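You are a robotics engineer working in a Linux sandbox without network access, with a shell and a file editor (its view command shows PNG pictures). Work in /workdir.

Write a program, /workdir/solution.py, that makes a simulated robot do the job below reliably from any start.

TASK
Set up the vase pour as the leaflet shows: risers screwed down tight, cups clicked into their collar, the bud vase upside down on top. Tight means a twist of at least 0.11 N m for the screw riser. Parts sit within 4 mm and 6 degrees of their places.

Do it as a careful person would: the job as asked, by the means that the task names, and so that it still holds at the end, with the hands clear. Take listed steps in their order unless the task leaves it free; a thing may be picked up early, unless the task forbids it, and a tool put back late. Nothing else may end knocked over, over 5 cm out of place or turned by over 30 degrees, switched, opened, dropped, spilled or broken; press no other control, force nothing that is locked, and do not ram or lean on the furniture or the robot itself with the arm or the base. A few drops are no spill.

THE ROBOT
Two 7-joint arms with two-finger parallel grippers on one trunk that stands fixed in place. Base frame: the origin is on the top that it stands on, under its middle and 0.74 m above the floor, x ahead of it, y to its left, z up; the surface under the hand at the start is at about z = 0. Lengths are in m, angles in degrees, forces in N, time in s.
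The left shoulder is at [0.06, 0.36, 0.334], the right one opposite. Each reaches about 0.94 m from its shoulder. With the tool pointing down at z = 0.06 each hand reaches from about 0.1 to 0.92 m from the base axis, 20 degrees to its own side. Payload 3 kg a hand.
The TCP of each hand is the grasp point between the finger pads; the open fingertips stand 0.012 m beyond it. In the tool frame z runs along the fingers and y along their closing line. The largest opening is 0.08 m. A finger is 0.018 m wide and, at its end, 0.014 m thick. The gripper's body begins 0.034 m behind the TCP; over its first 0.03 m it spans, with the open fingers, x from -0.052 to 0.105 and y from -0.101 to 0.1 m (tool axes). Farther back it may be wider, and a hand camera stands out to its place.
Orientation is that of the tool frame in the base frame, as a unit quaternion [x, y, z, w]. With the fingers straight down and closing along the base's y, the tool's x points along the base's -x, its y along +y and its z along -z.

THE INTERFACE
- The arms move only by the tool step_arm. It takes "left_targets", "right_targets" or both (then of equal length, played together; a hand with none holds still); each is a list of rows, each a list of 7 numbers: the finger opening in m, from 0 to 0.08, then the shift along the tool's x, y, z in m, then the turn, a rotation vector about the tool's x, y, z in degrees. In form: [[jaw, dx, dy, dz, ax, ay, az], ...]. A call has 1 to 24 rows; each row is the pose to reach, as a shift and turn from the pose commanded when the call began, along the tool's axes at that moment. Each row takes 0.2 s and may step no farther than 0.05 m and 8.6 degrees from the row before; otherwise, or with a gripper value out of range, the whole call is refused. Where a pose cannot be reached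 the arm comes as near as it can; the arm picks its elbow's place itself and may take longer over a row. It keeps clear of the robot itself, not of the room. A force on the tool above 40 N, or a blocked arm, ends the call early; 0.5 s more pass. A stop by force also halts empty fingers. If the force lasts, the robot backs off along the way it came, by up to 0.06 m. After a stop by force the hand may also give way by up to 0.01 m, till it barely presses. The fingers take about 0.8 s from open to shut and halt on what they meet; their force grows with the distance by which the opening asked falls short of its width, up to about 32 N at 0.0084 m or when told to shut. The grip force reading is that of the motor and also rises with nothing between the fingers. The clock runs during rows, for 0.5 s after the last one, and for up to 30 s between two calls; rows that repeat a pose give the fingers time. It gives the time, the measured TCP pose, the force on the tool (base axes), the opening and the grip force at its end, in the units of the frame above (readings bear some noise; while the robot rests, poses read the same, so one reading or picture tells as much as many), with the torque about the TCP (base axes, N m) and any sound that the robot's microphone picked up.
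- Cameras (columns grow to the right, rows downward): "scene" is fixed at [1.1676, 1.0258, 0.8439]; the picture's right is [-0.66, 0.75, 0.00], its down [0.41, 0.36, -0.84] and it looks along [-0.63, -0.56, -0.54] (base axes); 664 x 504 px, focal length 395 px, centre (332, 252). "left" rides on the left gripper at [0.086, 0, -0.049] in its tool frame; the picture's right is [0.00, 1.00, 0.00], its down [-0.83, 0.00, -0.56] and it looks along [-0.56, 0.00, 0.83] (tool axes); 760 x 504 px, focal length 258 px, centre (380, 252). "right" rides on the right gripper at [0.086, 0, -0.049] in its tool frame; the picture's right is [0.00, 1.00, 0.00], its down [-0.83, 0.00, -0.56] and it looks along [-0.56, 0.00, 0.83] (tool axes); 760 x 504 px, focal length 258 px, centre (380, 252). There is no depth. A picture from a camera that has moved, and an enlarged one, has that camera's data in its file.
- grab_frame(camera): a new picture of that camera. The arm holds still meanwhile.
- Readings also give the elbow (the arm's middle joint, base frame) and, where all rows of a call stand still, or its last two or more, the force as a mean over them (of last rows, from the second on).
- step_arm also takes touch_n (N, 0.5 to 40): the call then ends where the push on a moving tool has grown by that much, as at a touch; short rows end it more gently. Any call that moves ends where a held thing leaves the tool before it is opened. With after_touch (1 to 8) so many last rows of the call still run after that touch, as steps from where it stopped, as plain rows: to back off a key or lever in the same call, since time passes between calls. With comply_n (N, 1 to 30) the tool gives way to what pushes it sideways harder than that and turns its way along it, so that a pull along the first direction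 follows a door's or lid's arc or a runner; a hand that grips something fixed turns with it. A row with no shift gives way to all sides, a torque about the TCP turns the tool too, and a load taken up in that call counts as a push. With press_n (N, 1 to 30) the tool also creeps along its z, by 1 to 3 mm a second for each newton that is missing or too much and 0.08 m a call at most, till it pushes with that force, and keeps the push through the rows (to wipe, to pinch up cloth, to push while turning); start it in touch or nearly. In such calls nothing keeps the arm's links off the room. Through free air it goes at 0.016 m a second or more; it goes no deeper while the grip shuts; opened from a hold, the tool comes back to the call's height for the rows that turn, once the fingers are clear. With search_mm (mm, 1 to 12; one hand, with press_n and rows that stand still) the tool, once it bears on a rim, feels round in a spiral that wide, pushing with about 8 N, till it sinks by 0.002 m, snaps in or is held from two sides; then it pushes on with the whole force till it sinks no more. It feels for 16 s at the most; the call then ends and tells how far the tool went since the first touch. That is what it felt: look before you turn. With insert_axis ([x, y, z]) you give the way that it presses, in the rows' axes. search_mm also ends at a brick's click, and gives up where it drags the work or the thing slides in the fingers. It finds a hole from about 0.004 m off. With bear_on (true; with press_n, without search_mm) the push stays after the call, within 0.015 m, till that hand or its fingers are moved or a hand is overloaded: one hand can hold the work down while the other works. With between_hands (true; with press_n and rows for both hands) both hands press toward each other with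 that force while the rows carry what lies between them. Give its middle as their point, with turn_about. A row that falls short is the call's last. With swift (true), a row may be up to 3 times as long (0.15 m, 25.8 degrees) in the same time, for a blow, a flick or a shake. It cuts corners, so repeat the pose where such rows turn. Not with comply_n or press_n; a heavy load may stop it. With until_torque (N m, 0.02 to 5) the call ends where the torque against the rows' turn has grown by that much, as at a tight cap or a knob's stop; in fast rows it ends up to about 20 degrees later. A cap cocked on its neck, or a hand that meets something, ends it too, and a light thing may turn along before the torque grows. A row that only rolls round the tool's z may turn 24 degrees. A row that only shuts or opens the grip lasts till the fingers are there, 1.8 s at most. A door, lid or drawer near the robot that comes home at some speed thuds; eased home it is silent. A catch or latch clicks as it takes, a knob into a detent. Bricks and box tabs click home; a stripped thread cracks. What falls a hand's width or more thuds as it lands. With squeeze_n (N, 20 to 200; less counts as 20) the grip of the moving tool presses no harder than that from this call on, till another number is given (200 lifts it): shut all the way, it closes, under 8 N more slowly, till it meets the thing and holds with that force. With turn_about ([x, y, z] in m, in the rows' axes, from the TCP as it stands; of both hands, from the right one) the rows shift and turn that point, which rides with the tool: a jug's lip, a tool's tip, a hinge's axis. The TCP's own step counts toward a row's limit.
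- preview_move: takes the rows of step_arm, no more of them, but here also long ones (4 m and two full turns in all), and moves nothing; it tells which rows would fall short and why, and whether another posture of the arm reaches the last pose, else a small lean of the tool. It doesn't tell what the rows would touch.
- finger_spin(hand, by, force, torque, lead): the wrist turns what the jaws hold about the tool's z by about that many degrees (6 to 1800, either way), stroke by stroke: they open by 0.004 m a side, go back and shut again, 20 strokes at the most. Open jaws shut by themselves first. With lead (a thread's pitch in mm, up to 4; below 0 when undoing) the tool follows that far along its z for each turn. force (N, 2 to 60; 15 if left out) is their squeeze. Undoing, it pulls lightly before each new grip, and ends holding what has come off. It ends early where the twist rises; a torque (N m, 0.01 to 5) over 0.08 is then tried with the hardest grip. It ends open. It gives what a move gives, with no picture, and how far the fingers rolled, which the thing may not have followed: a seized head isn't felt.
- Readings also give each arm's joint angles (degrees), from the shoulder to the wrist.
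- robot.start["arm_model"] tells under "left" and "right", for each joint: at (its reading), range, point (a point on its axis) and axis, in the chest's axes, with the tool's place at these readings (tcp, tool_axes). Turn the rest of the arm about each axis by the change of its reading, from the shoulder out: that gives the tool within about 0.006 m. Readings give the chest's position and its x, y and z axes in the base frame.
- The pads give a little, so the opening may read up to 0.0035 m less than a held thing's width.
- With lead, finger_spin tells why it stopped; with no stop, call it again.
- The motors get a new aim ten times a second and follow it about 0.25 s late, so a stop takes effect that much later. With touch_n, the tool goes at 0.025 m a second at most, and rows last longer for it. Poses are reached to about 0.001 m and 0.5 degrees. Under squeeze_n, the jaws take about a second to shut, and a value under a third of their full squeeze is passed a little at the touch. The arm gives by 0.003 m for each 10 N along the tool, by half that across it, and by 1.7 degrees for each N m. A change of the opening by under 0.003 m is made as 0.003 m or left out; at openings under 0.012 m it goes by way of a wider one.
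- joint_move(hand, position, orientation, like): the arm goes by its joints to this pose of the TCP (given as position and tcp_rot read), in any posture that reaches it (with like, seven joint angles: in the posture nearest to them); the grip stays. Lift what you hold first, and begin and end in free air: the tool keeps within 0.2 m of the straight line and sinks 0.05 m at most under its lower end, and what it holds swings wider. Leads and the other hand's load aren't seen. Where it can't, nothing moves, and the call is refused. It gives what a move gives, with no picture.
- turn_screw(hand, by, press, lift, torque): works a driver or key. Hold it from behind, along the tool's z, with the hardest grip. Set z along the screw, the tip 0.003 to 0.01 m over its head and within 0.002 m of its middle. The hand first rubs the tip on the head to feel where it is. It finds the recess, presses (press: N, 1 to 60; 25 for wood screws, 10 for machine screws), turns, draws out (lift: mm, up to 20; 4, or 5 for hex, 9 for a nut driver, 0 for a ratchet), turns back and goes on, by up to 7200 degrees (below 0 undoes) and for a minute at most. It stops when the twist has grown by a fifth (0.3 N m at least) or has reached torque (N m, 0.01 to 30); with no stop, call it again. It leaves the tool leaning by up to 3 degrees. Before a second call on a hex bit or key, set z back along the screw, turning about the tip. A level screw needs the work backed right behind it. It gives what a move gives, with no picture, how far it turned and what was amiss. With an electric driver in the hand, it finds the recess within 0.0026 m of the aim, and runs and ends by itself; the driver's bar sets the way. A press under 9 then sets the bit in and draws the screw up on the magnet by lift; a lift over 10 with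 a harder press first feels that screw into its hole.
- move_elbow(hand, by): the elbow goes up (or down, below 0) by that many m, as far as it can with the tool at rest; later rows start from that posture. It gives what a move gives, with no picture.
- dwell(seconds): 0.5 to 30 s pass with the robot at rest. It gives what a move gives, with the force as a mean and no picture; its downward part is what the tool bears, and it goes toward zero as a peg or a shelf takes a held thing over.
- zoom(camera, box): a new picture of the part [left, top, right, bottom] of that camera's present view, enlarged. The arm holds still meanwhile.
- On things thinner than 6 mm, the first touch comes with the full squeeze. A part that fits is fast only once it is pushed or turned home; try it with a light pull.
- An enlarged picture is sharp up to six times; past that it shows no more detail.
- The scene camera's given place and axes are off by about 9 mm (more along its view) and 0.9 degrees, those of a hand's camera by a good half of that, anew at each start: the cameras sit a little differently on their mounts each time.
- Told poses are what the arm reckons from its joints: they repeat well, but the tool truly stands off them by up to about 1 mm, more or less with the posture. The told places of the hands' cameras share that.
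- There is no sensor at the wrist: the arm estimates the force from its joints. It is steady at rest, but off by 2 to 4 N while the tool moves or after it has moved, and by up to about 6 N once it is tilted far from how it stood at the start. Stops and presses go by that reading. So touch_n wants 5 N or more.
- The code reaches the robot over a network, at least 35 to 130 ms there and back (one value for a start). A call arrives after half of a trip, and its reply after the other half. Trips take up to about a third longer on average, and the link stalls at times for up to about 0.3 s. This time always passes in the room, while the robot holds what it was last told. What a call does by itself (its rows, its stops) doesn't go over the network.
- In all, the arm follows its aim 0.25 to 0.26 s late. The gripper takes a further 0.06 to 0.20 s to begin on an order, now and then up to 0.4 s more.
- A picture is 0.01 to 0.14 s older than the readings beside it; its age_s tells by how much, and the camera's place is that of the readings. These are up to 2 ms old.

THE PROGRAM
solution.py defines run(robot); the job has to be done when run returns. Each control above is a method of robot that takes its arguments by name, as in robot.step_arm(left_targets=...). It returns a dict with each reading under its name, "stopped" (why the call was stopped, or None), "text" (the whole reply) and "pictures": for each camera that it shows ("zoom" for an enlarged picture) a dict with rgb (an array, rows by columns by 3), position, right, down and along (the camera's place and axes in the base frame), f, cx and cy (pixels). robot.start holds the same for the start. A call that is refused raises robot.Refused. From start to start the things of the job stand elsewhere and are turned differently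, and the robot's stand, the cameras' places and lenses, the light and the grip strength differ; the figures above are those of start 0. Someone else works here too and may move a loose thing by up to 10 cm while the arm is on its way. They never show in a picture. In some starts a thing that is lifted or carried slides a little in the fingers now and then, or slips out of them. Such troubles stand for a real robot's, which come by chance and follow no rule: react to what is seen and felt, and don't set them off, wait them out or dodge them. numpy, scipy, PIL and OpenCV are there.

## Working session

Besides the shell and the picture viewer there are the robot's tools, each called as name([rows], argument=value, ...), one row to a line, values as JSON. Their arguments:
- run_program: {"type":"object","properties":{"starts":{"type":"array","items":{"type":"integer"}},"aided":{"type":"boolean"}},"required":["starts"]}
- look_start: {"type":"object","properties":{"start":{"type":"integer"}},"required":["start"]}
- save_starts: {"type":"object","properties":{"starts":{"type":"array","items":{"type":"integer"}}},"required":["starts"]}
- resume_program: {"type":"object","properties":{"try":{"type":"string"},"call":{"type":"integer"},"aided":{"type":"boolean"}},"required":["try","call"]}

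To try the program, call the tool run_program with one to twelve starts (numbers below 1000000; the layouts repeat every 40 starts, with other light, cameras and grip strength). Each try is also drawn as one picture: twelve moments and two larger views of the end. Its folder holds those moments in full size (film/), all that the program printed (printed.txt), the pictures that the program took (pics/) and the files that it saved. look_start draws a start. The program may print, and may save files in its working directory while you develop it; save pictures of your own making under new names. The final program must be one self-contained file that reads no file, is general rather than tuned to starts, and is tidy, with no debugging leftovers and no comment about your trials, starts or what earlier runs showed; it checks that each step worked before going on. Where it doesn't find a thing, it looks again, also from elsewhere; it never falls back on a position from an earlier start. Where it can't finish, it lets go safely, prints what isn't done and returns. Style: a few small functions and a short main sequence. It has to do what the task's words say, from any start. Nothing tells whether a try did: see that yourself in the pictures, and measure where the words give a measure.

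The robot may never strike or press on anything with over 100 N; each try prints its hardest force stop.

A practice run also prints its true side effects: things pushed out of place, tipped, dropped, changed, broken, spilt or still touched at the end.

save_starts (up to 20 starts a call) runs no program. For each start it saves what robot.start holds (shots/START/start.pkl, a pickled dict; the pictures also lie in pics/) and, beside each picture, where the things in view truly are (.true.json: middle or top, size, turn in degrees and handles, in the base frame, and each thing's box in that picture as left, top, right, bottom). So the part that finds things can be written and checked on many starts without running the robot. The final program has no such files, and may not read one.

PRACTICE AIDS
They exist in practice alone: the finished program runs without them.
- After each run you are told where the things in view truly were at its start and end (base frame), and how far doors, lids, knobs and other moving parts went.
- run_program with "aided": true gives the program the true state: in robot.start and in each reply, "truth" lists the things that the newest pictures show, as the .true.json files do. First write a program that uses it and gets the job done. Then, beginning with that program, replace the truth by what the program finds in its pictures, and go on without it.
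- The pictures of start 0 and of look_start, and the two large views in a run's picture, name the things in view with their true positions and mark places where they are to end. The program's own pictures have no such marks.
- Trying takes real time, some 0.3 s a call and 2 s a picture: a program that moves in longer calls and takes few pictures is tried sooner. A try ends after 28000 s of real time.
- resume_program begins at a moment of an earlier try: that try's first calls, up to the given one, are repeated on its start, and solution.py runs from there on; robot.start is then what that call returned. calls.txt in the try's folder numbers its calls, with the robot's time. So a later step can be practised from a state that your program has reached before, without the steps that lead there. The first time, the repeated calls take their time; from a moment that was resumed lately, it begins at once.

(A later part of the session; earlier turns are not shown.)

```bash
cd /workdir && cat lg.sh && for s in 1 2 7 9; do echo "== $s"; grep -n "=== STEP\|PRINT" runs/023_start$s/log.txt | cut -c1-110; done
```

```text
# lg.sh dir from to [width] : compact log between calls
awk -F'|' -v a=$2 -v b=$3 '$1+0>=a && $1+0<=b' runs/$1/log.txt | grep -v "joint_move\|^     " | sed "s/the force on the tool changed by as much as was asked; the commanded pose now lies on the row.*/touch/; s/stopped in row/STOP/; s/ (right hand)//; s/ (left hand)//; s/    step_arm/ s/" | cut -c1-${4:-170}
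== 1
1:0|0 === STEP 1 riser cpu 1
77:82|307 === STEP 2 riser cpu 34
120:125|532 === STEP 3 riser cpu 39
161:166|755 === STEP 4 riser cpu 42
207:211|977 === STEP 5 canvas cpu 46
259:265|1062 PRINT Setback: the canvas did not get to its place
260:265|1062 === STEP 5 canvas cpu 50
305:305|1126 PRINT Setback: the right hand was held up
306:305|1126 === STEP 5 canvas cpu 57
342:335|1165 PRINT Setback: no room to carry the canvas
343:335|1165 === STEP 5 canvas cpu 60
373:367|1220 PRINT Setback: no room to carry the canvas
374:367|1220 === STEP 5 canvas cpu 65
375:367|1220 PRINT Setback: nothing can be moved out of the way
376:367|1220 === STEP 5 canvas cpu 65
378:368|1222 PRINT Looking again: the right hand was held up
408:392|1252 PRINT Setback: no room to carry the canvas
409:392|1252 === STEP 5 canvas cpu 67
410:392|1252 PRINT Setback: nothing can be moved out of the way
411:392|1252 === STEP 5 canvas cpu 67
443:415|1281 PRINT Setback: joint_move was refused: it found no way there; nothing moved
444:415|1281 === STEP 5 canvas cpu 70
476:441|1317 PRINT Setback: no room to carry the canvas
479:443|1322 PRINT Not done: canvas, level, wide cup, collar, slim cup, vase
== 2
1:0|0 === STEP 1 riser cpu 1
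76:81|301 === STEP 2 riser cpu 34
120:125|530 === STEP 3 riser cpu 38
193:199|800 === STEP 4 riser cpu 46
260:268|1075 === STEP 5 canvas cpu 55
298:308|1140 PRINT Setback: the canvas did not get to its place
299:308|1140 === STEP 5 canvas cpu 60
451:458|1369 === STEP 6 level cpu 80
479:488|1410 === STEP 7 wide cup cpu 83
510:521|1459 === STEP 8 collar cpu 87
555:568|1533 PRINT Setback: the wide cup has moved
556:568|1533 === STEP 8 collar cpu 90
603:610|1589 === STEP 9 slim cup cpu 92
606:614|1593 PRINT Setback: the wide cup has moved
607:614|1593 === STEP 9 slim cup cpu 92
663:665|1671 === STEP 10 vase cpu 97
704:708|1745 PRINT Setback: the wide cup has moved
705:708|1745 === STEP 10 vase cpu 102
760:759|1822 PRINT Setback: the collar has moved
761:759|1822 === STEP 8 canvas cpu 113
812:807|1891 PRINT Setback: the collar has moved
813:807|1891 === STEP 8 canvas cpu 126
864:855|1968 PRINT Setback: the collar has moved
865:855|1968 === STEP 8 canvas cpu 143
917:904|2044 PRINT Setback: the collar has moved
918:904|2044 === STEP 8 canvas cpu 157
969:952|2122 PRINT Setback: the collar has moved
970:952|2122 === STEP 8 canvas cpu 174
1023:1002|2197 PRINT Setback: the collar has moved
1024:1002|2197 === STEP 8 canvas cpu 187
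1076:1051|2274 PRINT Setback: the collar has moved
1077:1051|2274 === STEP 8 canvas cpu 201
1128:1099|2350 PRINT Setback: the collar has moved
1132:1102|2356 PRINT Not done: canvas, slim cup, vase
== 7
1:0|0 === STEP 1 riser cpu 1
45:51|93 PRINT Setback: the riser has moved
46:51|93 === STEP 1 riser cpu 31
141:131|382 === STEP 2 riser cpu 41
185:174|611 === STEP 3 riser cpu 44
249:240|873 === STEP 4 riser cpu 51
261:253|890 PRINT Setback: the riser is not where it was
262:253|890 === STEP 4 riser cpu 52
296:279|928 PRINT Setback: the riser has moved
297:279|928 === STEP 4 riser cpu 54
368:341|1192 === STEP 5 canvas cpu 60
378:352|1207 PRINT Setback: no room to carry the canvas
379:352|1207 === STEP 5 canvas cpu 78
450:426|1347 PRINT Setback: the hands did not meet the canvas
451:426|1347 === STEP 5 canvas cpu 91
545:517|1497 PRINT Setback: the left hand was held up
546:517|1497 === STEP 5 canvas cpu 106
586:551|1547 PRINT Setback: no room to carry the canvas
587:551|1547 === STEP 5 canvas cpu 109
615:581|1588 PRINT Setback: no room to carry the canvas
616:581|1588 === STEP 5 canvas cpu 114
644:611|1633 PRINT Setback: no room to carry the canvas
645:611|1633 === STEP 5 canvas cpu 119
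673:641|1677 PRINT Setback: no room to carry the canvas
674:641|1677 === STEP 5 canvas cpu 123
702:671|1725 PRINT Setback: no room to carry the canvas
703:671|1725 === STEP 5 canvas cpu 128
704:671|1725 PRINT Setback: nothing can be moved out of the way
706:672|1727 PRINT Not done: canvas, level, wide cup, collar, slim cup, vase
== 9
1:0|0 === STEP 1 riser cpu 1
42:48|91 PRINT Setback: no room to handle the riser
43:48|91 === STEP 1 riser cpu 31
110:115|360 === STEP 2 riser cpu 38
175:182|627 === STEP 3 riser cpu 45
215:222|854 === STEP 4 riser cpu 49
284:292|1143 === STEP 5 canvas cpu 58
293:302|1157 PRINT Setback: no room to carry the canvas
294:302|1157 === STEP 5 canvas cpu 72
303:310|1185 PRINT Setback: the left hand was held up
304:310|1185 === STEP 5 canvas cpu 75
341:341|1228 PRINT Setback: no room to carry the canvas
342:341|1228 === STEP 5 canvas cpu 91
359:359|1276 PRINT Setback: the left hand was held up
360:359|1276 === STEP 5 canvas cpu 96
362:360|1277 PRINT Setback: the left hand was held up
363:360|1277 === STEP 5 canvas cpu 96
436:423|1387 PRINT Setback: the canvas did not get to its place
437:423|1387 === STEP 5 canvas cpu 104
473:451|1430 PRINT Setback: no room to carry the canvas
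474:451|1430 === STEP 5 canvas cpu 128
502:481|1498 PRINT Setback: no room to carry the canvas
503:481|1498 === STEP 5 canvas cpu 154
531:511|1564 PRINT Setback: no room to carry the canvas
534:513|1596 PRINT Not done: canvas, level, wide cup, collar, slim cup, vase
```

View /workdir/runs/023_start1/film.png

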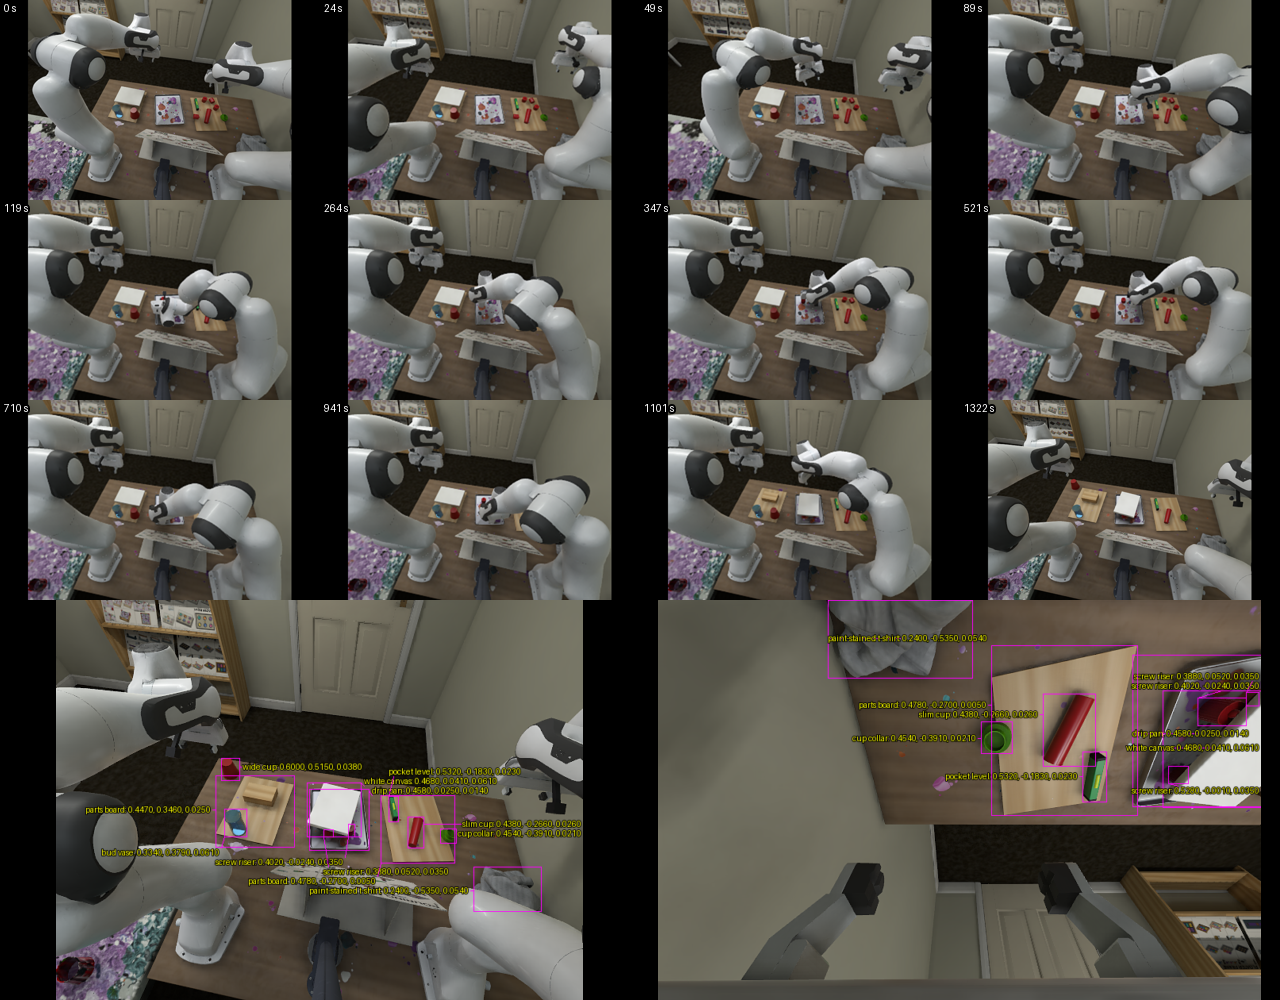

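```bash
cd /workdir && bash lg.sh 023_start1 211 266 230; echo; bash lg.sh 023_start2 268 308 230
```

```text
211|977 s  r [401.1 -22.9 120.3] w23.0 F[0.3, -1.6, -0.5]  
211|977 === STEP 5 canvas cpu 46
212|979 s  r [401.5 -22.3 119.8] w80.0 F[0.3, -1.1, -0.3]  
216|984 pan pan [458.8 26.0 10.0] tilt 0.0 yaw -170.0 | err [0.8 1.0 -0.0] tilt 0 yaw -170.0
222|993 refit canvas [497.6 343.8 44.3] tilt 0.0 yaw 87.5 | err [0.6 -0.2 -0.7] tilt 0 yaw 88.0 sup 0.96 moved [0.7 -0.7 -0.8]
222|993 carry 0.09 turn -77 [('[426.1 254.1 53.6]', 5, -0.09), ('[570.8 435.0 36.5]', 25, -0.42)]
224|1000 s  l [420.0 460.0 340.3] w40.1 F[0.0, 1.4, 0.9]  
228|1008 s  l [575.7 442.2 96.5] w40.1 F[0.5, -0.6, -1.0]  
229|1009 s  r [420.1 -459.3 340.1] w39.9 F[-1.0, -0.6, -0.4]  
234|1019 s {'touch_n': 8} r [421.1 248.0 52.7] w39.9 F[0.7, -1.3, 0.3]  
235|1022 s {'touch_n': 8} l [575.8 440.7 37.1] w40.1 F[0.4, -0.1, -2.3]  
236|1024 s  r [424.8 252.5 52.9] w39.9 F[-0.9, -2.0, -1.6] l [572.8 437.2 37.1] w40.1 F[-0.7, 0.7, -1.7]  
237|1025    dwell {'seconds': 0.5}  
238|1026 s  r [426.6 254.2 52.7] w40.3 F[-1.8, -4.6, -0.6] l [571.6 436.3 37.8] w40.3 F[3.0, 4.0, -1.3]  
239|1027    dwell {'seconds': 0.5}  
240|1029 s  r [426.4 254.7 51.0] w45.0 F[-5.1, -8.8, -0.3] l [571.0 435.4 37.6] w33.3 F[5.2, 7.4, -1.1]  
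241|1030    dwell {'seconds': 0.5}  
242|1031 s  r [428.4 256.6 52.4] w39.9 F[0.1, -1.7, -1.1] l [568.9 432.2 38.1] w40.3 F[-0.1, -1.0, -2.1]  
243|1032    dwell {'seconds': 0.5}  
244|1033 s  r [428.8 257.4 52.2] w40.1 F[-0.6, -3.2, -1.2] l [568.4 431.8 38.0] w40.5 F[1.8, 1.2, -1.6]  
245|1034    dwell {'seconds': 0.5}  
246|1036 s  r [429.5 258.4 52.3] w40.1 F[-1.2, -3.0, -0.3] l [567.7 430.9 37.9] w39.5 F[-0.5, 1.2, -1.7]  
247|1037    dwell {'seconds': 0.5}  
248|1037 s  r [429.7 258.8 52.1] w40.3 F[-3.1, -5.2, 0.8] l [567.6 431.2 38.0] w39.7 F[1.1, 3.9, -2.5]  
249|1038    dwell {'seconds': 0.5}  
250|1039 s  r [429.8 259.2 52.2] w40.3 F[-3.7, -6.1, 1.3] l [567.8 431.3 38.2] w39.7 F[1.6, 5.2, -2.6]  
251|1040    dwell {'seconds': 0.5}  
252|1042 s  r [429.3 259.3 51.8] w34.0 F[-8.0, -13.2, 2.1] l [568.3 433.6 39.0] w40.9 F[8.1, 11.1, -2.6]  
253|1043    dwell {'seconds': 0.5}  
254|1044 s  r [429.6 259.4 50.9] w39.9 F[-6.8, -12.8, 1.2] l [567.4 432.0 38.2] w40.7 F[6.2, 9.4, -2.5]  
255|1045    dwell {'seconds': 0.5}  
256|1051 s  r [359.4 93.9 97.7] w40.3 F[-4.4, -0.2, -0.8] l [565.4 14.1 86.8] w39.7 F[3.6, -2.3, -0.8]  
257|1052 s  r [361.1 73.2 81.0] w40.5 F[-3.8, 0.2, -1.3] l [558.9 -23.4 69.8] w39.7 F[4.3, -2.6, -0.6]  
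258|1053 s  r [361.0 73.3 80.8] w40.3 F[-3.5, 0.0, -1.3] l [558.8 -23.2 69.8] w39.7 F[3.9, -2.5, -0.9]  
259|1054    dwell {'seconds': 0.5}  
260|1055 s {'touch_n': 5} r [361.7 73.4 78.1] w40.3 F[-1.5, -1.3, -0.9] l [559.4 -23.7 65.9] w39.7 F[0.9, -1.0, 0.3] ["STOP 4: touch
261|1056 s {'touch_n': 5} r [361.4 73.3 77.8] w40.1 F[-1.4, -1.6, -1.5] l [559.2 -23.9 65.5] w39.7 F[0.3, -0.2, -0.5] ["STOP 3: touch
262|1058 s  r [350.3 79.0 78.9] w39.9 F[1.0, -1.6, -1.4] l [570.7 -28.8 64.5] w39.5 F[1.0, 0.0, 0.6]  
263|1059    dwell {'seconds': 0.5}  
264|1061 s  r [351.0 78.3 138.9] w39.9 F[0.5, -1.8, -1.3]  
265|1062 s  l [570.1 -28.7 125.3] w39.5 F[-0.9, -0.3, 0.4]  
265|1062 PRINT Setback: the canvas did not get to its place
265|1062 === STEP 5 canvas cpu 50

268|1075 s  r [630.9 96.6 119.7] w22.7 F[0.5, -0.5, -0.6]  
268|1075 === STEP 5 canvas cpu 55
269|1077 s  r [630.9 96.6 120.0] w80.0 F[0.6, -0.6, -0.5]  
273|1081 pan pan [569.4 55.1 10.0] tilt 0.0 yaw 2.7 | err [-0.6 0.1 -0.0] tilt 0 yaw 3.0
279|1091 refit canvas [632.8 350.8 44.6] tilt 0.0 yaw 89.5 | err [-1.2 0.8 -0.4] tilt 0 yaw 89.0 sup 0.99 moved [-0.3 -0.4 -1.9]
279|1091 carry 0.09 turn 93 [('[563.1 257.2 38.6]', 15, -0.26), ('[702.6 444.3 38.6]', 15, -0.26)]
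281|1101 s  l [420.5 459.6 339.8] w40.0 F[0.7, -0.9, 1.6]  
284|1108 s  r [419.6 -400.0 339.8] w40.0 F[1.4, -0.4, -0.3]  
289|1115 s {'touch_n': 8} r [558.9 250.4 38.5] w40.0 F[0.6, -1.5, 2.1]  
290|1118 s {'touch_n': 8} l [707.1 451.2 38.3] w40.0 F[-0.2, -0.7, 2.2]  
291|1119 s  r [562.0 254.7 38.1] w40.0 F[0.3, -2.5, 0.3] l [704.8 446.8 38.7] w40.0 F[0.7, 0.2, 0.7]  
292|1120    dwell {'seconds': 0.5}  
293|1121 s  r [563.4 257.3 38.7] w40.0 F[-1.0, -2.6, 0.4] l [702.8 444.9 38.2] w40.0 F[-0.1, 2.7, 0.7]  
294|1122    dwell {'seconds': 0.5}  
295|1123 s  r [564.1 257.7 38.0] w40.4 F[-3.0, -6.1, 1.3] l [702.4 444.7 38.5] w40.2 F[2.9, 5.2, 1.3]  
296|1124    dwell {'seconds': 0.5}  
297|1125 s  r [564.3 257.2 36.2] w40.1 F[-4.2, -8.3, 0.2] l [702.1 445.7 38.9] w38.3 F[4.7, 7.5, 0.7]  
298|1126    dwell {'seconds': 0.5}  
299|1127 s  r [565.5 257.7 36.5] w40.2 F[-5.0, -9.9, 0.8] l [702.3 445.3 39.2] w38.6 F[4.0, 8.1, 0.7]  
300|1128    dwell {'seconds': 0.5}  
301|1129 s  r [565.6 258.0 35.3] w40.3 F[-6.9, -11.9, 0.6] l [701.7 445.6 39.8] w38.6 F[6.4, 10.0, 0.7]  
302|1130    dwell {'seconds': 0.5}  
303|1133 s  r [577.5 212.2 82.8] w41.0 F[0.6, -1.9, 0.3] l [675.4 422.9 86.8] w39.6 F[0.5, 3.6, -0.6] ['STOP 7: the held thing left the tool; the commanded pose is now the measured one'] 
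304|1134 s {'touch_n': 5} r [577.8 211.9 82.5] w37.7 F[-2.1, -4.7, -0.8] l [675.6 424.1 87.1] w39.7 F[1.6, 2.6, 0.4] ["STOP 2: touch
305|1136 s  r [572.0 201.3 83.7] w39.8 F[2.1, -1.6, 0.1] l [680.8 434.4 86.8] w39.5 F[-0.7, -1.5, 2.2]  
306|1137    dwell {'seconds': 0.5}  
307|1139 s  r [571.9 201.2 142.7] w39.8 F[0.0, -2.3, -1.2]  
308|1140 s  l [680.3 434.6 147.0] w39.5 F[-1.3, -0.1, 2.7]  
308|1140 PRINT Setback: the canvas did not get to its place
308|1140 === STEP 5 canvas cpu 60
```

```bash
cd /workdir && ls runs; ls /tmp/src_v17; grep -n "between_hands" -r runs/*/solution.py | cut -c1-200 | head; sed -n '/carrying the canvas/,/steps of the/p' runs/017_start14/solution.py | head -150
```

```text
002_start0
003_start0
003_start1
003_start2
004_start0
004_start1
004_start2
004_start3
005_start2
006_start3
007_start1
007_start4
007_start9
008_start1
008_start4
008_start9
009_start9
010_start9
011_start9
012_start0
012_start1
012_start10
012_start11
012_start2
012_start3
012_start4
012_start5
012_start6
012_start7
012_start8
012_start9
013_start12
013_start13
013_start14
013_start15
013_start16
013_start17
013_start18
013_start19
014_start12
014_start13
014_start14
014_start15
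014_start16
015_start0
015_start14
016_start0
016_start14
017_start0
017_start1
017_start12
017_start14
018_start7
019_start0
019_start1
019_start12
019_start15
019_start16
019_start2
019_start3
019_start4
019_start5
019_start6
019_start7
019_start9
020_start12
020_start2
021_start12
022_start0
022_start1
022_start12
022_start2
022_start3
022_start4
022_start5
022_start6
023_start1
023_start2
023_start7
023_start9
a_geom.py
b_kin.py
c_shape.py
d_cam.py
e_see.py
f_world.py
g_arm.py
h_survey.py
i_handle.py
j_canvas.py
k_job.py
x_base.py
x_cal.py
x_dev.py
x_e1.py
x_e2.py
# ---------------------------------------------------------------- carrying the canvas between both hands

CORNER_JAW, CORNER_PLAY, CLAMP_FORCE = 0.04, 0.008, 10
CANVAS_BALLS = beads(floor_grid((-0.092, 0.093), (-0.069, 0.07), 0, 0.023).reshape(-1, 3), 0.0085)


def corner_grips(corner):
    """Tool poses in the canvas's frame with the fingers astride a corner, each with its cost."""
    outward = unit(corner)
    edge = CANVAS.half * (corner - Z) - outward * CORNER_JAW / 2
    return [(pose(edge + Z * up, downward(bearing(outward), lean)) @ pose((-0.009, 0, -finger), turn(Z, spin)),
             abs(lean - 15) / 30 + 400 * up)
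            for up, finger in ((0, 0.005), (0.005, 0.012)) for lean in (5, 15, 25, 35) for spin in (0, 180)]


def carry_path(start, goal, height):
    """The canvas's poses on the way up, across and down."""
    stops = [start, *(shifted(T, Z * (height - T[2, 3])) for T in (start, goal)), goal]
    return np.array([T for a, b in zip(stops, stops[1:]) for T in line(a, b, 0.015, 4)])


def corner_plans(arm, canvas, corner, path):
    """Cost, grip, first posture and body of each way in which an arm can hold a corner along a path."""
    balls, plans = hand_balls(CORNER_JAW), []
    for grip, cost in corner_grips(corner):
        clear = shifted(grip, unit(corner * CANVAS.half) * CORNER_PLAY)
        if arm.scene.risk(carried(balls, path[[0, -1]] @ clear), [canvas]).max() < np.inf:
            for posture in arm.chain.postures(canvas.T @ grip)[:4]:
                postures = arm.chain.follow(posture, path @ grip)
                if postures is not None and arm.is_clear(postures, balls, without=[canvas]):
                    plans.append((cost + arm.chain.strain(postures).max(), grip, posture, arm_balls(arm.chain, postures[::3], PALM[::3])))
    return plans


def plan_carry(arms, canvas, place):
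    """The goal, the carrying height, and each arm's grip and posture that keep the arms farthest from trouble."""
    options = []
    for spin, (a, b), height in product(spins(CANVAS, 180), product((-1, 1), repeat=2), (0.1, 0.145)):
        corner, goal = a * X + b * Y, place @ spin
        path = carry_path(canvas.T, goal, height)
        if (canvas.T[:3, :3] @ corner)[1] < 0 and arms[0].scene.gaps(carried(CANVAS_BALLS, path[3:-3]), [canvas]).min() > 0.005:
            for right, left in product(*(corner_plans(arm, canvas, side * corner, path) for arm, side in zip(arms, (1, -1)))):
                gap = gap_between(right[3], left[3]).min()
                if gap > 0.02:
                    options.append((right[0] + left[0] + 0.1 / gap + 5 * height, goal, height, (right[1:3], left[1:3])))
    if not options:
        raise Blocked("no room to carry the canvas", canvas.middle)
    return min(options, key=lambda option: option[0])[1:]


def span(arms):
    """The level direction from the right hand to the left one."""
    return unit((arms[1].T - arms[0].T)[:3, 3] * (X + Y))


def draw_together(arms, by, **options):
    """Moves each hand toward the other one."""
    paths = [line(arm.T, shifted(arm.T, side * by * span(arms)), 0.001, 7) for arm, side in zip(arms, (1, -1))]
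    return move_together(arms, [path[-min(map(len, paths)):] for path in paths], **options)


def clamp_force(arms):
    reply = arms[0].call("dwell", seconds=0.5)
    return np.subtract(reply["left_force"], reply["right_force"]) @ span(arms) / 2


def held_canvas(arms, grips):
    """The canvas's pose as the two hands that clamp it give it."""
    corners = [apply(arm.T, apply(inverse(grip), grip[:3, 3])) for arm, grip in zip(arms, grips)]
    frames = [arm.T @ inverse(grip) for arm, grip in zip(arms, grips)]
    have, want = corners[1] - corners[0], frames[0][:3, :3] @ (grips[1] - grips[0])[:3, 3]
    return pose((frames[0] + frames[1])[:3, 3] / 2, turn(Z, bearing(have) - bearing(want)) @ frames[0][:3, :3])


def clamp(arms, canvas, holds):
    """Brings the fingers astride two opposite corners and presses them toward each other."""
    for arm in arms:
        arm.park()
    for arm, (grip, posture) in zip(arms[::-1], holds[::-1]):
        tool = canvas.T @ grip
        arm.set_jaw(CORNER_JAW)
        arm.approach(tool, posture, BACK_OFF * Z + CORNER_PLAY * unit((tool[:3, 3] - canvas.middle) * (X + Y)))
        if vacated(canvas, arm.look()):
            raise Trouble("the canvas has moved")
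    for arm in arms:
        arm.move(shifted(arm.T, -BACK_OFF * Z), touch_n=8)
    slack = clamp_force(arms)
    draw_together(arms, CORNER_PLAY - 0.002)
    for _ in range(8):
        if clamp_force(arms) - slack > CLAMP_FORCE:
            return
        draw_together(arms, 0.001)
    raise Trouble("the hands did not meet the canvas")


def carry(arms, grips, poses, **options):
    """Takes the clamped canvas through poses; tells whether nothing stopped it."""
    now = inverse(held_canvas(arms, grips))
    return move_together(arms, [[T @ now @ arm.T for T in poses] for arm in arms], **options)


def unclamp(arms):
    draw_together(arms, -CORNER_PLAY - 0.002)
    for arm in arms:
        arm.retreat([BACK_OFF * Z, -BACK_OFF * arm.T[:3, 2]])


def lay_canvas(arms, canvas, place):
    """Carries the canvas to its place and lets it down there."""
    goal, height, holds = plan_carry(arms, canvas, place)
    grips = [grip for grip, _ in holds]
    clamp(arms, canvas, holds)
    try:
        above = shifted(goal, Z * 0.016)
        if not carry(arms, grips, carry_path(held_canvas(arms, grips), above, height)):
            raise Trouble("the canvas was held up on its way")
        clamp_force(arms)
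        carry(arms, grips, [above] * 2)
    finally:
        now = held_canvas(arms, grips)
        carry(arms, grips, line(now, shifted(now, Z * (goal[2, 3] - 0.002 - now[2, 3])), 0.001, 7), touch_n=5)
        canvas.T = held_canvas(arms, grips)
        unclamp(arms)


# ---------------------------------------------------------------- the steps of the leaflet
```

```bash
cd /workdir && bash lg.sh 023_start2 335 458 200 | grep -v dwell; echo; bash lg.sh 023_start7 380 428 200 | grep -v dwell
```

```text
336|1186 s  l [420.3 459.5 339.9] w39.5 F[-0.2, -0.1, 0.7]  
339|1193 s  r [419.8 -400.2 339.8] w39.8 F[0.8, -0.6, 1.5]  
344|1200 s {'touch_n': 8} r [574.2 200.9 27.0] w39.8 F[1.0, -0.2, 2.5]  
345|1203 s {'touch_n': 8} l [693.2 418.3 69.8] w39.5 F[-0.7, 0.1, 1.3]  
346|1204 s  r [576.4 205.3 27.4] w39.8 F[0.2, -3.2, 1.9] l [690.9 413.4 69.0] w39.5 F[-1.6, 0.5, 1.1]  
348|1206 s  r [577.5 207.7 28.1] w39.8 F[0.1, -3.8, -1.0] l [689.5 411.6 67.8] w39.6 F[-0.3, 4.0, 0.9]  
350|1208 s  r [578.0 208.9 27.6] w40.1 F[-3.1, -7.7, -0.1] l [689.2 411.5 69.0] w39.8 F[1.5, 6.5, 1.3]  
352|1210 s  r [578.3 209.0 27.5] w40.2 F[-3.4, -8.7, 0.6] l [688.8 411.6 69.1] w39.8 F[2.2, 7.8, 2.7]  
354|1212 s  r [578.5 208.7 27.6] w40.6 F[-2.3, -9.5, 0.1] l [688.7 412.0 68.7] w40.0 F[4.0, 9.7, 2.8]  
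356|1214 s  r [578.6 208.9 27.4] w38.9 F[-4.5, -14.1, 0.5] l [688.5 412.5 69.1] w40.1 F[5.4, 12.2, 3.9]  
358|1220 s  r [668.5 0.5 86.9] w40.2 F[2.3, -1.4, 0.3] l [476.0 133.5 99.5] w39.8 F[-2.1, 1.7, -0.1]  
359|1221 s  r [666.4 -9.3 69.3] w40.1 F[6.9, -3.5, 0.9] l [471.3 120.6 82.1] w39.8 F[-5.1, 3.2, 2.5]  
360|1222 s  r [666.3 -9.3 69.4] w40.1 F[6.9, -3.3, 1.0] l [471.3 120.6 82.2] w39.8 F[-5.1, 3.4, 2.5]  
362|1224 s  r [666.8 -7.6 68.7] w40.2 F[4.4, -3.3, 2.1] l [471.3 121.1 82.3] w39.7 F[-3.8, 2.9, 2.5]  
363|1226 s {'touch_n': 5} r [667.1 -8.0 59.9] w40.0 F[2.0, -1.6, -0.3] l [471.6 121.5 71.9] w39.7 F[-2.2, 1.8, 2.9] ["STOP 7: touch
364|1227 s {'touch_n': 5} r [666.9 -8.3 59.4] w40.2 F[3.2, -2.4, 0.2] l [471.1 121.5 71.3] w39.7 F[-1.7, 2.7, 1.3] ["STOP 2: touch
365|1229 s  r [675.6 -13.3 59.1] w39.8 F[-0.7, -1.0, 0.4] l [461.9 128.4 72.0] w39.5 F[0.8, -0.2, 1.3]  
367|1231 s  r [675.9 -13.7 118.7] w39.8 F[1.1, -1.0, 0.2]  
367|1231 laid canvas [569.4 55.2 63.6] tilt 0.3 yaw -177.3 | err [-64.6 -253.8 16.6] tilt 8 yaw 98.0 place [569.3 55.3 56.0]
370|1238 s  r [676.0 -13.5 118.5] w79.9 F[0.8, -1.8, 0.0]  
374|1242 pan pan [569.4 55.3 10.0] tilt 0.0 yaw 2.7 | err [-0.6 0.3 -0.0] tilt 0 yaw 3.0
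378|1245 refit canvas [565.8 54.5 57.9] tilt 0.0 yaw -177.3 | err [-3.2 -1.5 0.9] tilt 0 yaw -177.0 sup 0.38 moved [-3.7 -0.7 -5.7]
378|1245 carry 0.09 turn -0 [('[475.0 -18.9 51.9]', 15, -0.26), ('[656.5 127.8 51.9]', 15, -0.26)]
381|1259 s  r [420.1 -399.6 339.9] w39.8 F[0.8, -1.3, 1.8]  
385|1264 s {'touch_n': 8} r [468.7 -23.7 52.0] w39.8 F[0.9, 0.8, 1.5]  
386|1268 s {'touch_n': 8} l [663.0 133.6 52.5] w39.5 F[-0.8, 2.6, 0.9]  
387|1269 s  r [472.3 -20.7 51.6] w39.8 F[0.0, -2.3, 0.6] l [659.5 130.1 52.5] w39.6 F[0.8, 2.6, -0.4]  
389|1271 s  r [474.6 -18.9 52.0] w39.8 F[0.6, -2.4, 0.5] l [658.5 129.9 52.9] w39.8 F[6.5, 3.1, 1.2]  
391|1273 s  r [476.2 -18.5 51.5] w40.0 F[-1.6, -4.9, 0.0] l [658.1 129.5 52.9] w40.0 F[7.9, 4.6, 1.4]  
393|1274 s  r [475.9 -18.3 51.6] w40.1 F[-4.0, -7.1, -0.4] l [657.8 129.1 53.1] w40.0 F[7.8, 6.0, 0.8]  
395|1276 s  r [476.0 -17.5 51.2] w40.4 F[-8.1, -7.6, 2.0] l [657.6 129.5 53.3] w40.1 F[10.5, 6.6, 0.1]  
397|1278 s  r [476.1 -17.4 51.1] w40.6 F[-8.3, -7.4, 1.7] l [657.0 129.6 53.5] w40.2 F[12.0, 6.7, -0.4]  
399|1281 s  r [477.1 -17.8 66.4] w38.8 F[-7.3, -8.2, 1.8] l [658.8 127.7 71.8] w38.8 F[7.9, 8.7, 2.7]  
400|1282 s  r [477.1 -17.8 66.5] w38.8 F[-7.4, -8.3, 2.0] l [658.8 127.7 71.9] w38.8 F[8.0, 8.8, 2.6]  
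402|1284 s  r [479.8 -18.2 66.3] w38.6 F[-9.3, -7.4, 0.0] l [661.3 127.9 71.2] w38.8 F[9.4, 8.3, 2.4]  
403|1286 s {'touch_n': 5} r [478.9 -18.6 55.0] w41.0 F[-0.3, -1.9, 2.6] l [660.5 128.4 59.2] w41.2 F[1.9, 1.9, 2.1] ["STOP 8: touch
404|1287 s {'touch_n': 5} r [478.9 -18.4 54.2] w40.1 F[-1.3, -3.9, 1.9] l [662.1 129.1 59.0] w37.4 F[2.9, 3.0, 1.3] ["STOP 2: touch
405|1289 s  r [469.0 -26.0 54.6] w40.3 F[1.2, -2.2, 0.9] l [671.2 135.8 59.3] w40.1 F[-1.1, 0.9, 0.8]  
407|1291 s  r [469.2 -26.8 114.2] w40.3 F[-0.7, -0.2, 0.1]  
408|1293 s  l [670.6 136.3 118.8] w40.1 F[0.1, 1.0, 0.3]  
408|1293 laid canvas [570.5 55.3 62.1] tilt 0.3 yaw -177.4 | err [1.5 -0.7 5.1] tilt 0 yaw -177.0 place [569.4 55.3 56.0]
410|1297 s  r [469.5 -26.9 114.0] w80.0 F[-0.3, -0.1, 0.3]  
414|1301 pan pan [567.1 55.7 10.0] tilt 0.0 yaw 2.8 | err [0.1 0.7 -0.0] tilt 0 yaw 3.0
418|1305 refit canvas [565.0 51.4 58.7] tilt 0.0 yaw -177.4 | err [-4.0 -2.6 1.7] tilt 0 yaw -178.0 sup 0.37 moved [-5.6 -3.9 -3.5]
418|1305 carry 0.09 turn 0 [('[474.0 -21.7 52.7]', 15, -0.26), ('[655.9 124.6 52.7]', 15, -0.26)]
421|1320 s  r [420.6 -399.6 339.5] w40.0 F[1.3, -1.6, 0.9]  
425|1327 s {'touch_n': 8} r [466.9 -27.1 53.5] w40.0 F[-0.1, -2.1, 1.4]  
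426|1330 s {'touch_n': 8} l [661.9 129.4 53.4] w40.1 F[-1.8, -0.4, 1.6]  
427|1331 s  r [471.1 -24.2 53.0] w40.0 F[-0.3, -1.5, 1.0] l [658.9 127.3 52.9] w40.3 F[1.2, 1.1, -0.2]  
429|1333 s  r [473.0 -21.9 53.0] w40.0 F[-1.1, -1.2, 1.1] l [656.9 127.0 52.8] w40.6 F[3.0, 4.0, 0.2]  
431|1335 s  r [474.1 -21.4 52.8] w40.2 F[-3.3, -3.3, 1.3] l [656.7 126.8 53.0] w38.8 F[7.9, 4.8, -1.4]  
433|1337 s  r [474.1 -20.5 52.0] w40.3 F[-5.0, -4.3, 1.0] l [656.8 126.8 53.0] w38.6 F[8.5, 6.4, -1.8]  
435|1339 s  r [474.2 -20.6 51.9] w40.4 F[-7.4, -5.2, 0.6] l [656.9 126.7 53.6] w38.6 F[10.9, 6.6, -1.5]  
437|1341 s  r [474.1 -20.6 51.5] w39.0 F[-9.7, -8.0, 1.4] l [656.9 126.6 53.7] w38.6 F[11.4, 8.2, -0.4]  
439|1344 s  r [475.6 -19.2 66.9] w38.8 F[-7.8, -8.1, 2.4] l [658.0 128.8 70.7] w38.3 F[8.4, 8.7, 0.8]  
440|1345 s  r [475.5 -19.2 66.9] w38.8 F[-8.0, -8.3, 2.4] l [657.9 128.8 70.7] w38.3 F[8.1, 8.8, 1.2]  
442|1347 s  r [476.2 -18.9 65.3] w38.8 F[-8.9, -9.0, 2.4] l [657.9 129.5 71.2] w38.3 F[9.6, 9.2, 2.3]  
443|1349 s {'touch_n': 5} r [476.0 -18.2 51.4] w40.4 F[-1.5, -2.1, 1.8] l [658.5 130.5 56.9] w40.0 F[0.0, 1.4, 1.5] ["STOP 10: touch
444|1351 s {'touch_n': 5} r [476.1 -18.2 43.2] w39.8 F[0.8, -0.2, 1.8] l [658.4 129.6 49.4] w40.0 F[0.0, -1.3, 0.8]  
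445|1352 s  r [465.9 -26.6 43.2] w39.8 F[1.8, -0.4, -0.2] l [668.0 137.6 49.2] w40.0 F[-0.7, -0.8, 3.3]  
447|1355 s  r [465.1 -26.7 102.5] w39.8 F[1.4, -0.1, -1.1]  
448|1356 s  l [668.5 137.9 109.7] w40.0 F[-0.8, 0.7, 0.6]  
448|1356 laid canvas [567.2 55.7 51.3] tilt 0.4 yaw -177.2 | err [-1.8 1.7 -5.7] tilt 0 yaw -178.0 place [567.1 55.7 56.0]
450|1361 s  r [465.2 -26.5 102.3] w79.9 F[1.5, -0.2, -0.9]  
454|1365 pan pan [566.3 55.0 10.0] tilt 0.0 yaw 2.8 | err [-0.7 1.0 -0.0] tilt 0 yaw 3.0
458|1369 refit canvas [564.2 53.6 57.2] tilt 0.0 yaw -177.1 | err [-2.8 -1.4 0.2] tilt 0 yaw -177.0 sup 0.38 moved [-3.0 -2.2 5.9]
458|1369 === STEP 6 level cpu 80

380|1273 s  l [369.4 543.6 159.6] w71.0 F[1.7, 2.9, 0.8]  
386|1281 pan pan [590.9 60.2 10.0] tilt 0.0 yaw -27.5 | err [0.9 1.2 -0.0] tilt 0 yaw -28.0
388|1286 s  l [420.2 459.9 340.0] w80.0 F[0.6, 1.6, 0.0]  
393|1292 refit canvas [634.7 350.1 44.6] tilt 0.0 yaw 90.6 | err [1.7 0.1 -0.4] tilt 0 yaw 91.0 sup 0.96 moved [-0.1 0.1 -0.3]
393|1292 carry 0.09 turn 62 [('[566.8 255.2 38.6]', 15, -0.26), ('[702.6 445.0 38.6]', 15, -0.26)]
395|1305 s  l [419.6 459.6 340.0] w40.0 F[1.5, 0.8, 1.7]  
398|1311 s  r [420.5 -399.4 339.8] w39.7 F[0.5, 1.1, -2.4]  
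403|1319 s {'touch_n': 8} r [561.6 249.2 37.7] w39.7 F[-0.6, -0.3, -0.4]  
404|1322 s {'touch_n': 8} l [707.7 451.8 38.0] w40.0 F[0.8, 2.0, 1.8]  
405|1324 s  r [565.3 253.7 37.9] w39.7 F[0.2, 0.2, -1.1] l [704.7 448.2 38.2] w40.0 F[0.6, 3.0, 1.5]  
407|1326 s  r [567.0 255.6 37.9] w39.7 F[-0.9, -0.1, -2.1] l [703.0 445.5 38.0] w40.0 F[0.3, 2.2, 1.5]  
409|1328 s  r [567.6 256.8 37.2] w40.0 F[-2.4, -3.5, -1.6] l [702.1 445.8 38.5] w40.3 F[2.7, 5.1, 2.0]  
411|1330 s  r [567.7 257.1 37.0] w40.3 F[-2.7, -5.2, -1.7] l [701.8 445.8 38.9] w40.3 F[4.0, 7.8, 1.3]  
413|1332 s  r [567.8 257.2 37.0] w40.3 F[-3.4, -6.7, -1.4] l [701.9 445.6 38.7] w40.6 F[5.0, 9.7, 1.2]  
415|1334 s  r [567.2 255.9 34.5] w34.9 F[-8.8, -12.4, -1.6] l [702.6 448.6 40.3] w34.2 F[8.7, 14.0, 0.2]  
417|1336 s  r [568.3 257.3 34.7] w40.0 F[-1.1, -2.1, -2.9] l [701.8 448.1 38.3] w40.3 F[0.3, 4.2, 1.1] ['STOP 1: the held thing left the tool; the commanded pose is now the measured one'] 
419|1338 s  r [568.6 257.5 34.4] w40.3 F[-1.9, -3.3, -3.2] l [701.2 447.1 39.2] w40.3 F[1.5, 4.6, 0.1]  
421|1341 s  r [568.7 257.4 34.4] w36.5 F[-4.3, -7.8, -3.6] l [702.1 447.8 39.9] w40.0 F[4.8, 7.0, 0.3]  
423|1342 s  r [569.3 258.1 34.7] w40.3 F[-4.6, -7.2, -3.2] l [701.7 447.2 39.3] w40.0 F[4.2, 8.5, 1.5]  
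425|1346 s  r [569.5 259.2 34.1] w38.7 F[-5.9, -8.0, -5.4] l [701.6 448.2 39.9] w38.7 F[5.6, 11.3, -0.3]  
426|1347 PRINT Setback: the hands did not meet the canvas
426|1347 === STEP 5 canvas cpu 91
427|1348 s  r [570.3 260.4 35.3] w53.8 F[-2.1, -2.6, -4.4]  
428|1350 s  r [559.6 249.9 92.8] w53.4 F[-0.6, -1.3, -0.8]  
```

```bash
cd /workdir && cat t31.py; bash lg.sh 023_start2 540 570 150 | grep -v dwell; grep -n grab_frame runs/023_start2/calls.txt | awk '{print $1}' | cut -d: -f2 | tr '\n' ' ' | fold -w 200 | head -8
```

```text
from pv import *
d=sys.argv[1]; g=grabs(d); st=state(d); ims=[]
for n in sys.argv[2:]:
    c=max(k for k in g if k<=int(n)); ims.append(np.array(Image.open(g[c]).convert('RGB')))
while len(ims)%2: ims.append(ims[0]*0)
Image.fromarray(np.vstack([np.hstack(ims[i:i+2]) for i in range(0,len(ims),2)])).save('m.png')
541|1491 s  r [534.1 -243.0 65.6] w38.9 F[-0.2, -0.5, 1.1]  
542|1491 hold collar d 0.0 [0.0 0.0 0.0] rot 0 TRUE slide [1.1 0.3 0.4] off [0.5 0.0 -0.4] tilt 0
543|1495 s  r [534.0 -244.3 195.8] w38.9 F[1.1, 0.3, -0.9]  
544|1500 s  r [564.2 41.0 195.1] w38.4 F[-0.7, -1.5, 0.7]  
545|1501 s  r [563.9 52.2 195.0] w38.4 F[0.1, -1.9, 0.4]  
546|1502 s  r [564.8 53.8 187.3] w38.4 F[0.5, -0.8, 0.1]  
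547|1502 hold collar d 0.0 [0.0 0.0 0.0] rot 0 TRUE slide [-0.3 -0.2 -0.3] off [0.2 -0.2 -0.7] tilt 0
548|1503 s  r [564.5 52.5 187.9] w38.4 F[1.1, 0.4, 0.9]  
549|1508 s {'touch_n': 5} r [564.6 53.4 157.8] w38.4 F[-0.3, -0.6, 1.3] ["STOP 18: touch
550|1509 s {'touch_n': 5} r [564.6 53.1 157.8] w38.4 F[1.1, -1.4, 2.1] ["STOP 3: touch
550|1509 lowered, above goal -0.7
551|1510 s  r [564.5 53.1 157.7] w69.4 F[1.2, -1.4, 1.2]  
552|1512 s  r [559.4 44.5 216.7] w69.4 F[0.3, -1.5, 1.5]  
553|1515 s  r [559.5 44.3 216.5] w22.4 F[-0.1, -1.3, 1.4]  
555|1517 s  r [565.2 53.5 180.0] w22.4 F[0.6, -0.4, 1.9]  
556|1520 s {'touch_n': 5} r [565.6 53.6 168.4] w22.4 F[0.7, -1.7, 2.0] ["STOP 8: touch
557|1521 s {'touch_n': 5} r [565.5 53.4 168.4] w22.4 F[-0.1, -0.7, 1.2] ["STOP 3: touch
557|1521 top at 156.4
558|1522 s  r [565.9 53.7 168.3] w22.4 F[-0.2, -1.1, 5.7]  
559|1523 s  r [565.8 53.9 168.2] w22.4 F[0.8, -1.0, 10.7]  
560|1524 s  r [566.1 54.0 168.1] w22.4 F[-2.5, -2.4, 16.3]  
561|1525 s  r [565.8 54.0 166.8] w22.4 F[-2.7, -4.1, 21.6] ['heard: snap'] 
562|1527 s  r [565.5 52.9 185.6] w22.4 F[1.0, -1.9, 0.2]  
563|1528 s  r [565.7 53.5 228.7] w22.4 F[-0.1, -1.1, -0.1]  
564|1530 s  r [565.5 54.0 228.8] w80.0 F[-0.1, -0.7, 0.6]  
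568|1533 PRINT Setback: the wide cup has moved
568|1533 === STEP 8 collar cpu 90
3 6 8 10 12 14 16 18 20 23 26 28 30 32 34 36 38 40 43 45 47 49 52 55 57 62 84 86 89 91 94 97 99 104 128 130 132 134 139 142 144 148 157 159 161 163 166 169 171 176 202 204 206 208 211 214 216 222 231 
233 235 237 240 243 245 250 271 273 277 279 287 288 312 314 319 321 323 325 327 329 332 334 342 343 372 374 376 378 383 384 412 414 416 418 423 424 452 454 456 458 460 462 464 466 469 472 474 478 486 
488 494 496 498 500 502 505 507 512 519 521 525 527 530 532 537 540 542 547 566 568 571 573 577 579 581 583 585 587 589 591 608 610 612 614 617 619 623 625 627 629 631 633 635 637 640 643 645 649 670 
674 678 680 684 687 689 694 706 708 713 715 719 721 723 725 727 729 731 733 736 738 740 742 745 747 750 752 755 759 761 763 765 767 770 772 774 776 779 781 784 786 789 791 795 797 799 801 803 807 809 
811 813 815 818 820 822 824 827 829 832 834 837 839 843 845 847 849 852 855 858 860 863 865 868 870 874 876 878 880 882 884 886 888 891 893 895 897 900 904 906 908 911 913 916 918 922 924 926 928 930 
932 934 936 939 941 943 945 948 952 956 958 962 964 966 968 970 972 974 976 979 981 983 985 988 990 993 995 999 1002 1005 1007 1011 1013 1015 1017 1019 1021 1023 1025 1028 1030 1032 1034 1037 1039 104
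2 1044 1047 1051 1053 1055 1057 1059 1062 1064 1066 1068 1071 1073 1076 1078 1081 1083 1087 1089 1091 1093 1095 1099 
```

```bash
cd /workdir && python3 t31.py runs/023_start2 376 378 566 568 706 708
```

```text
(no output)
```

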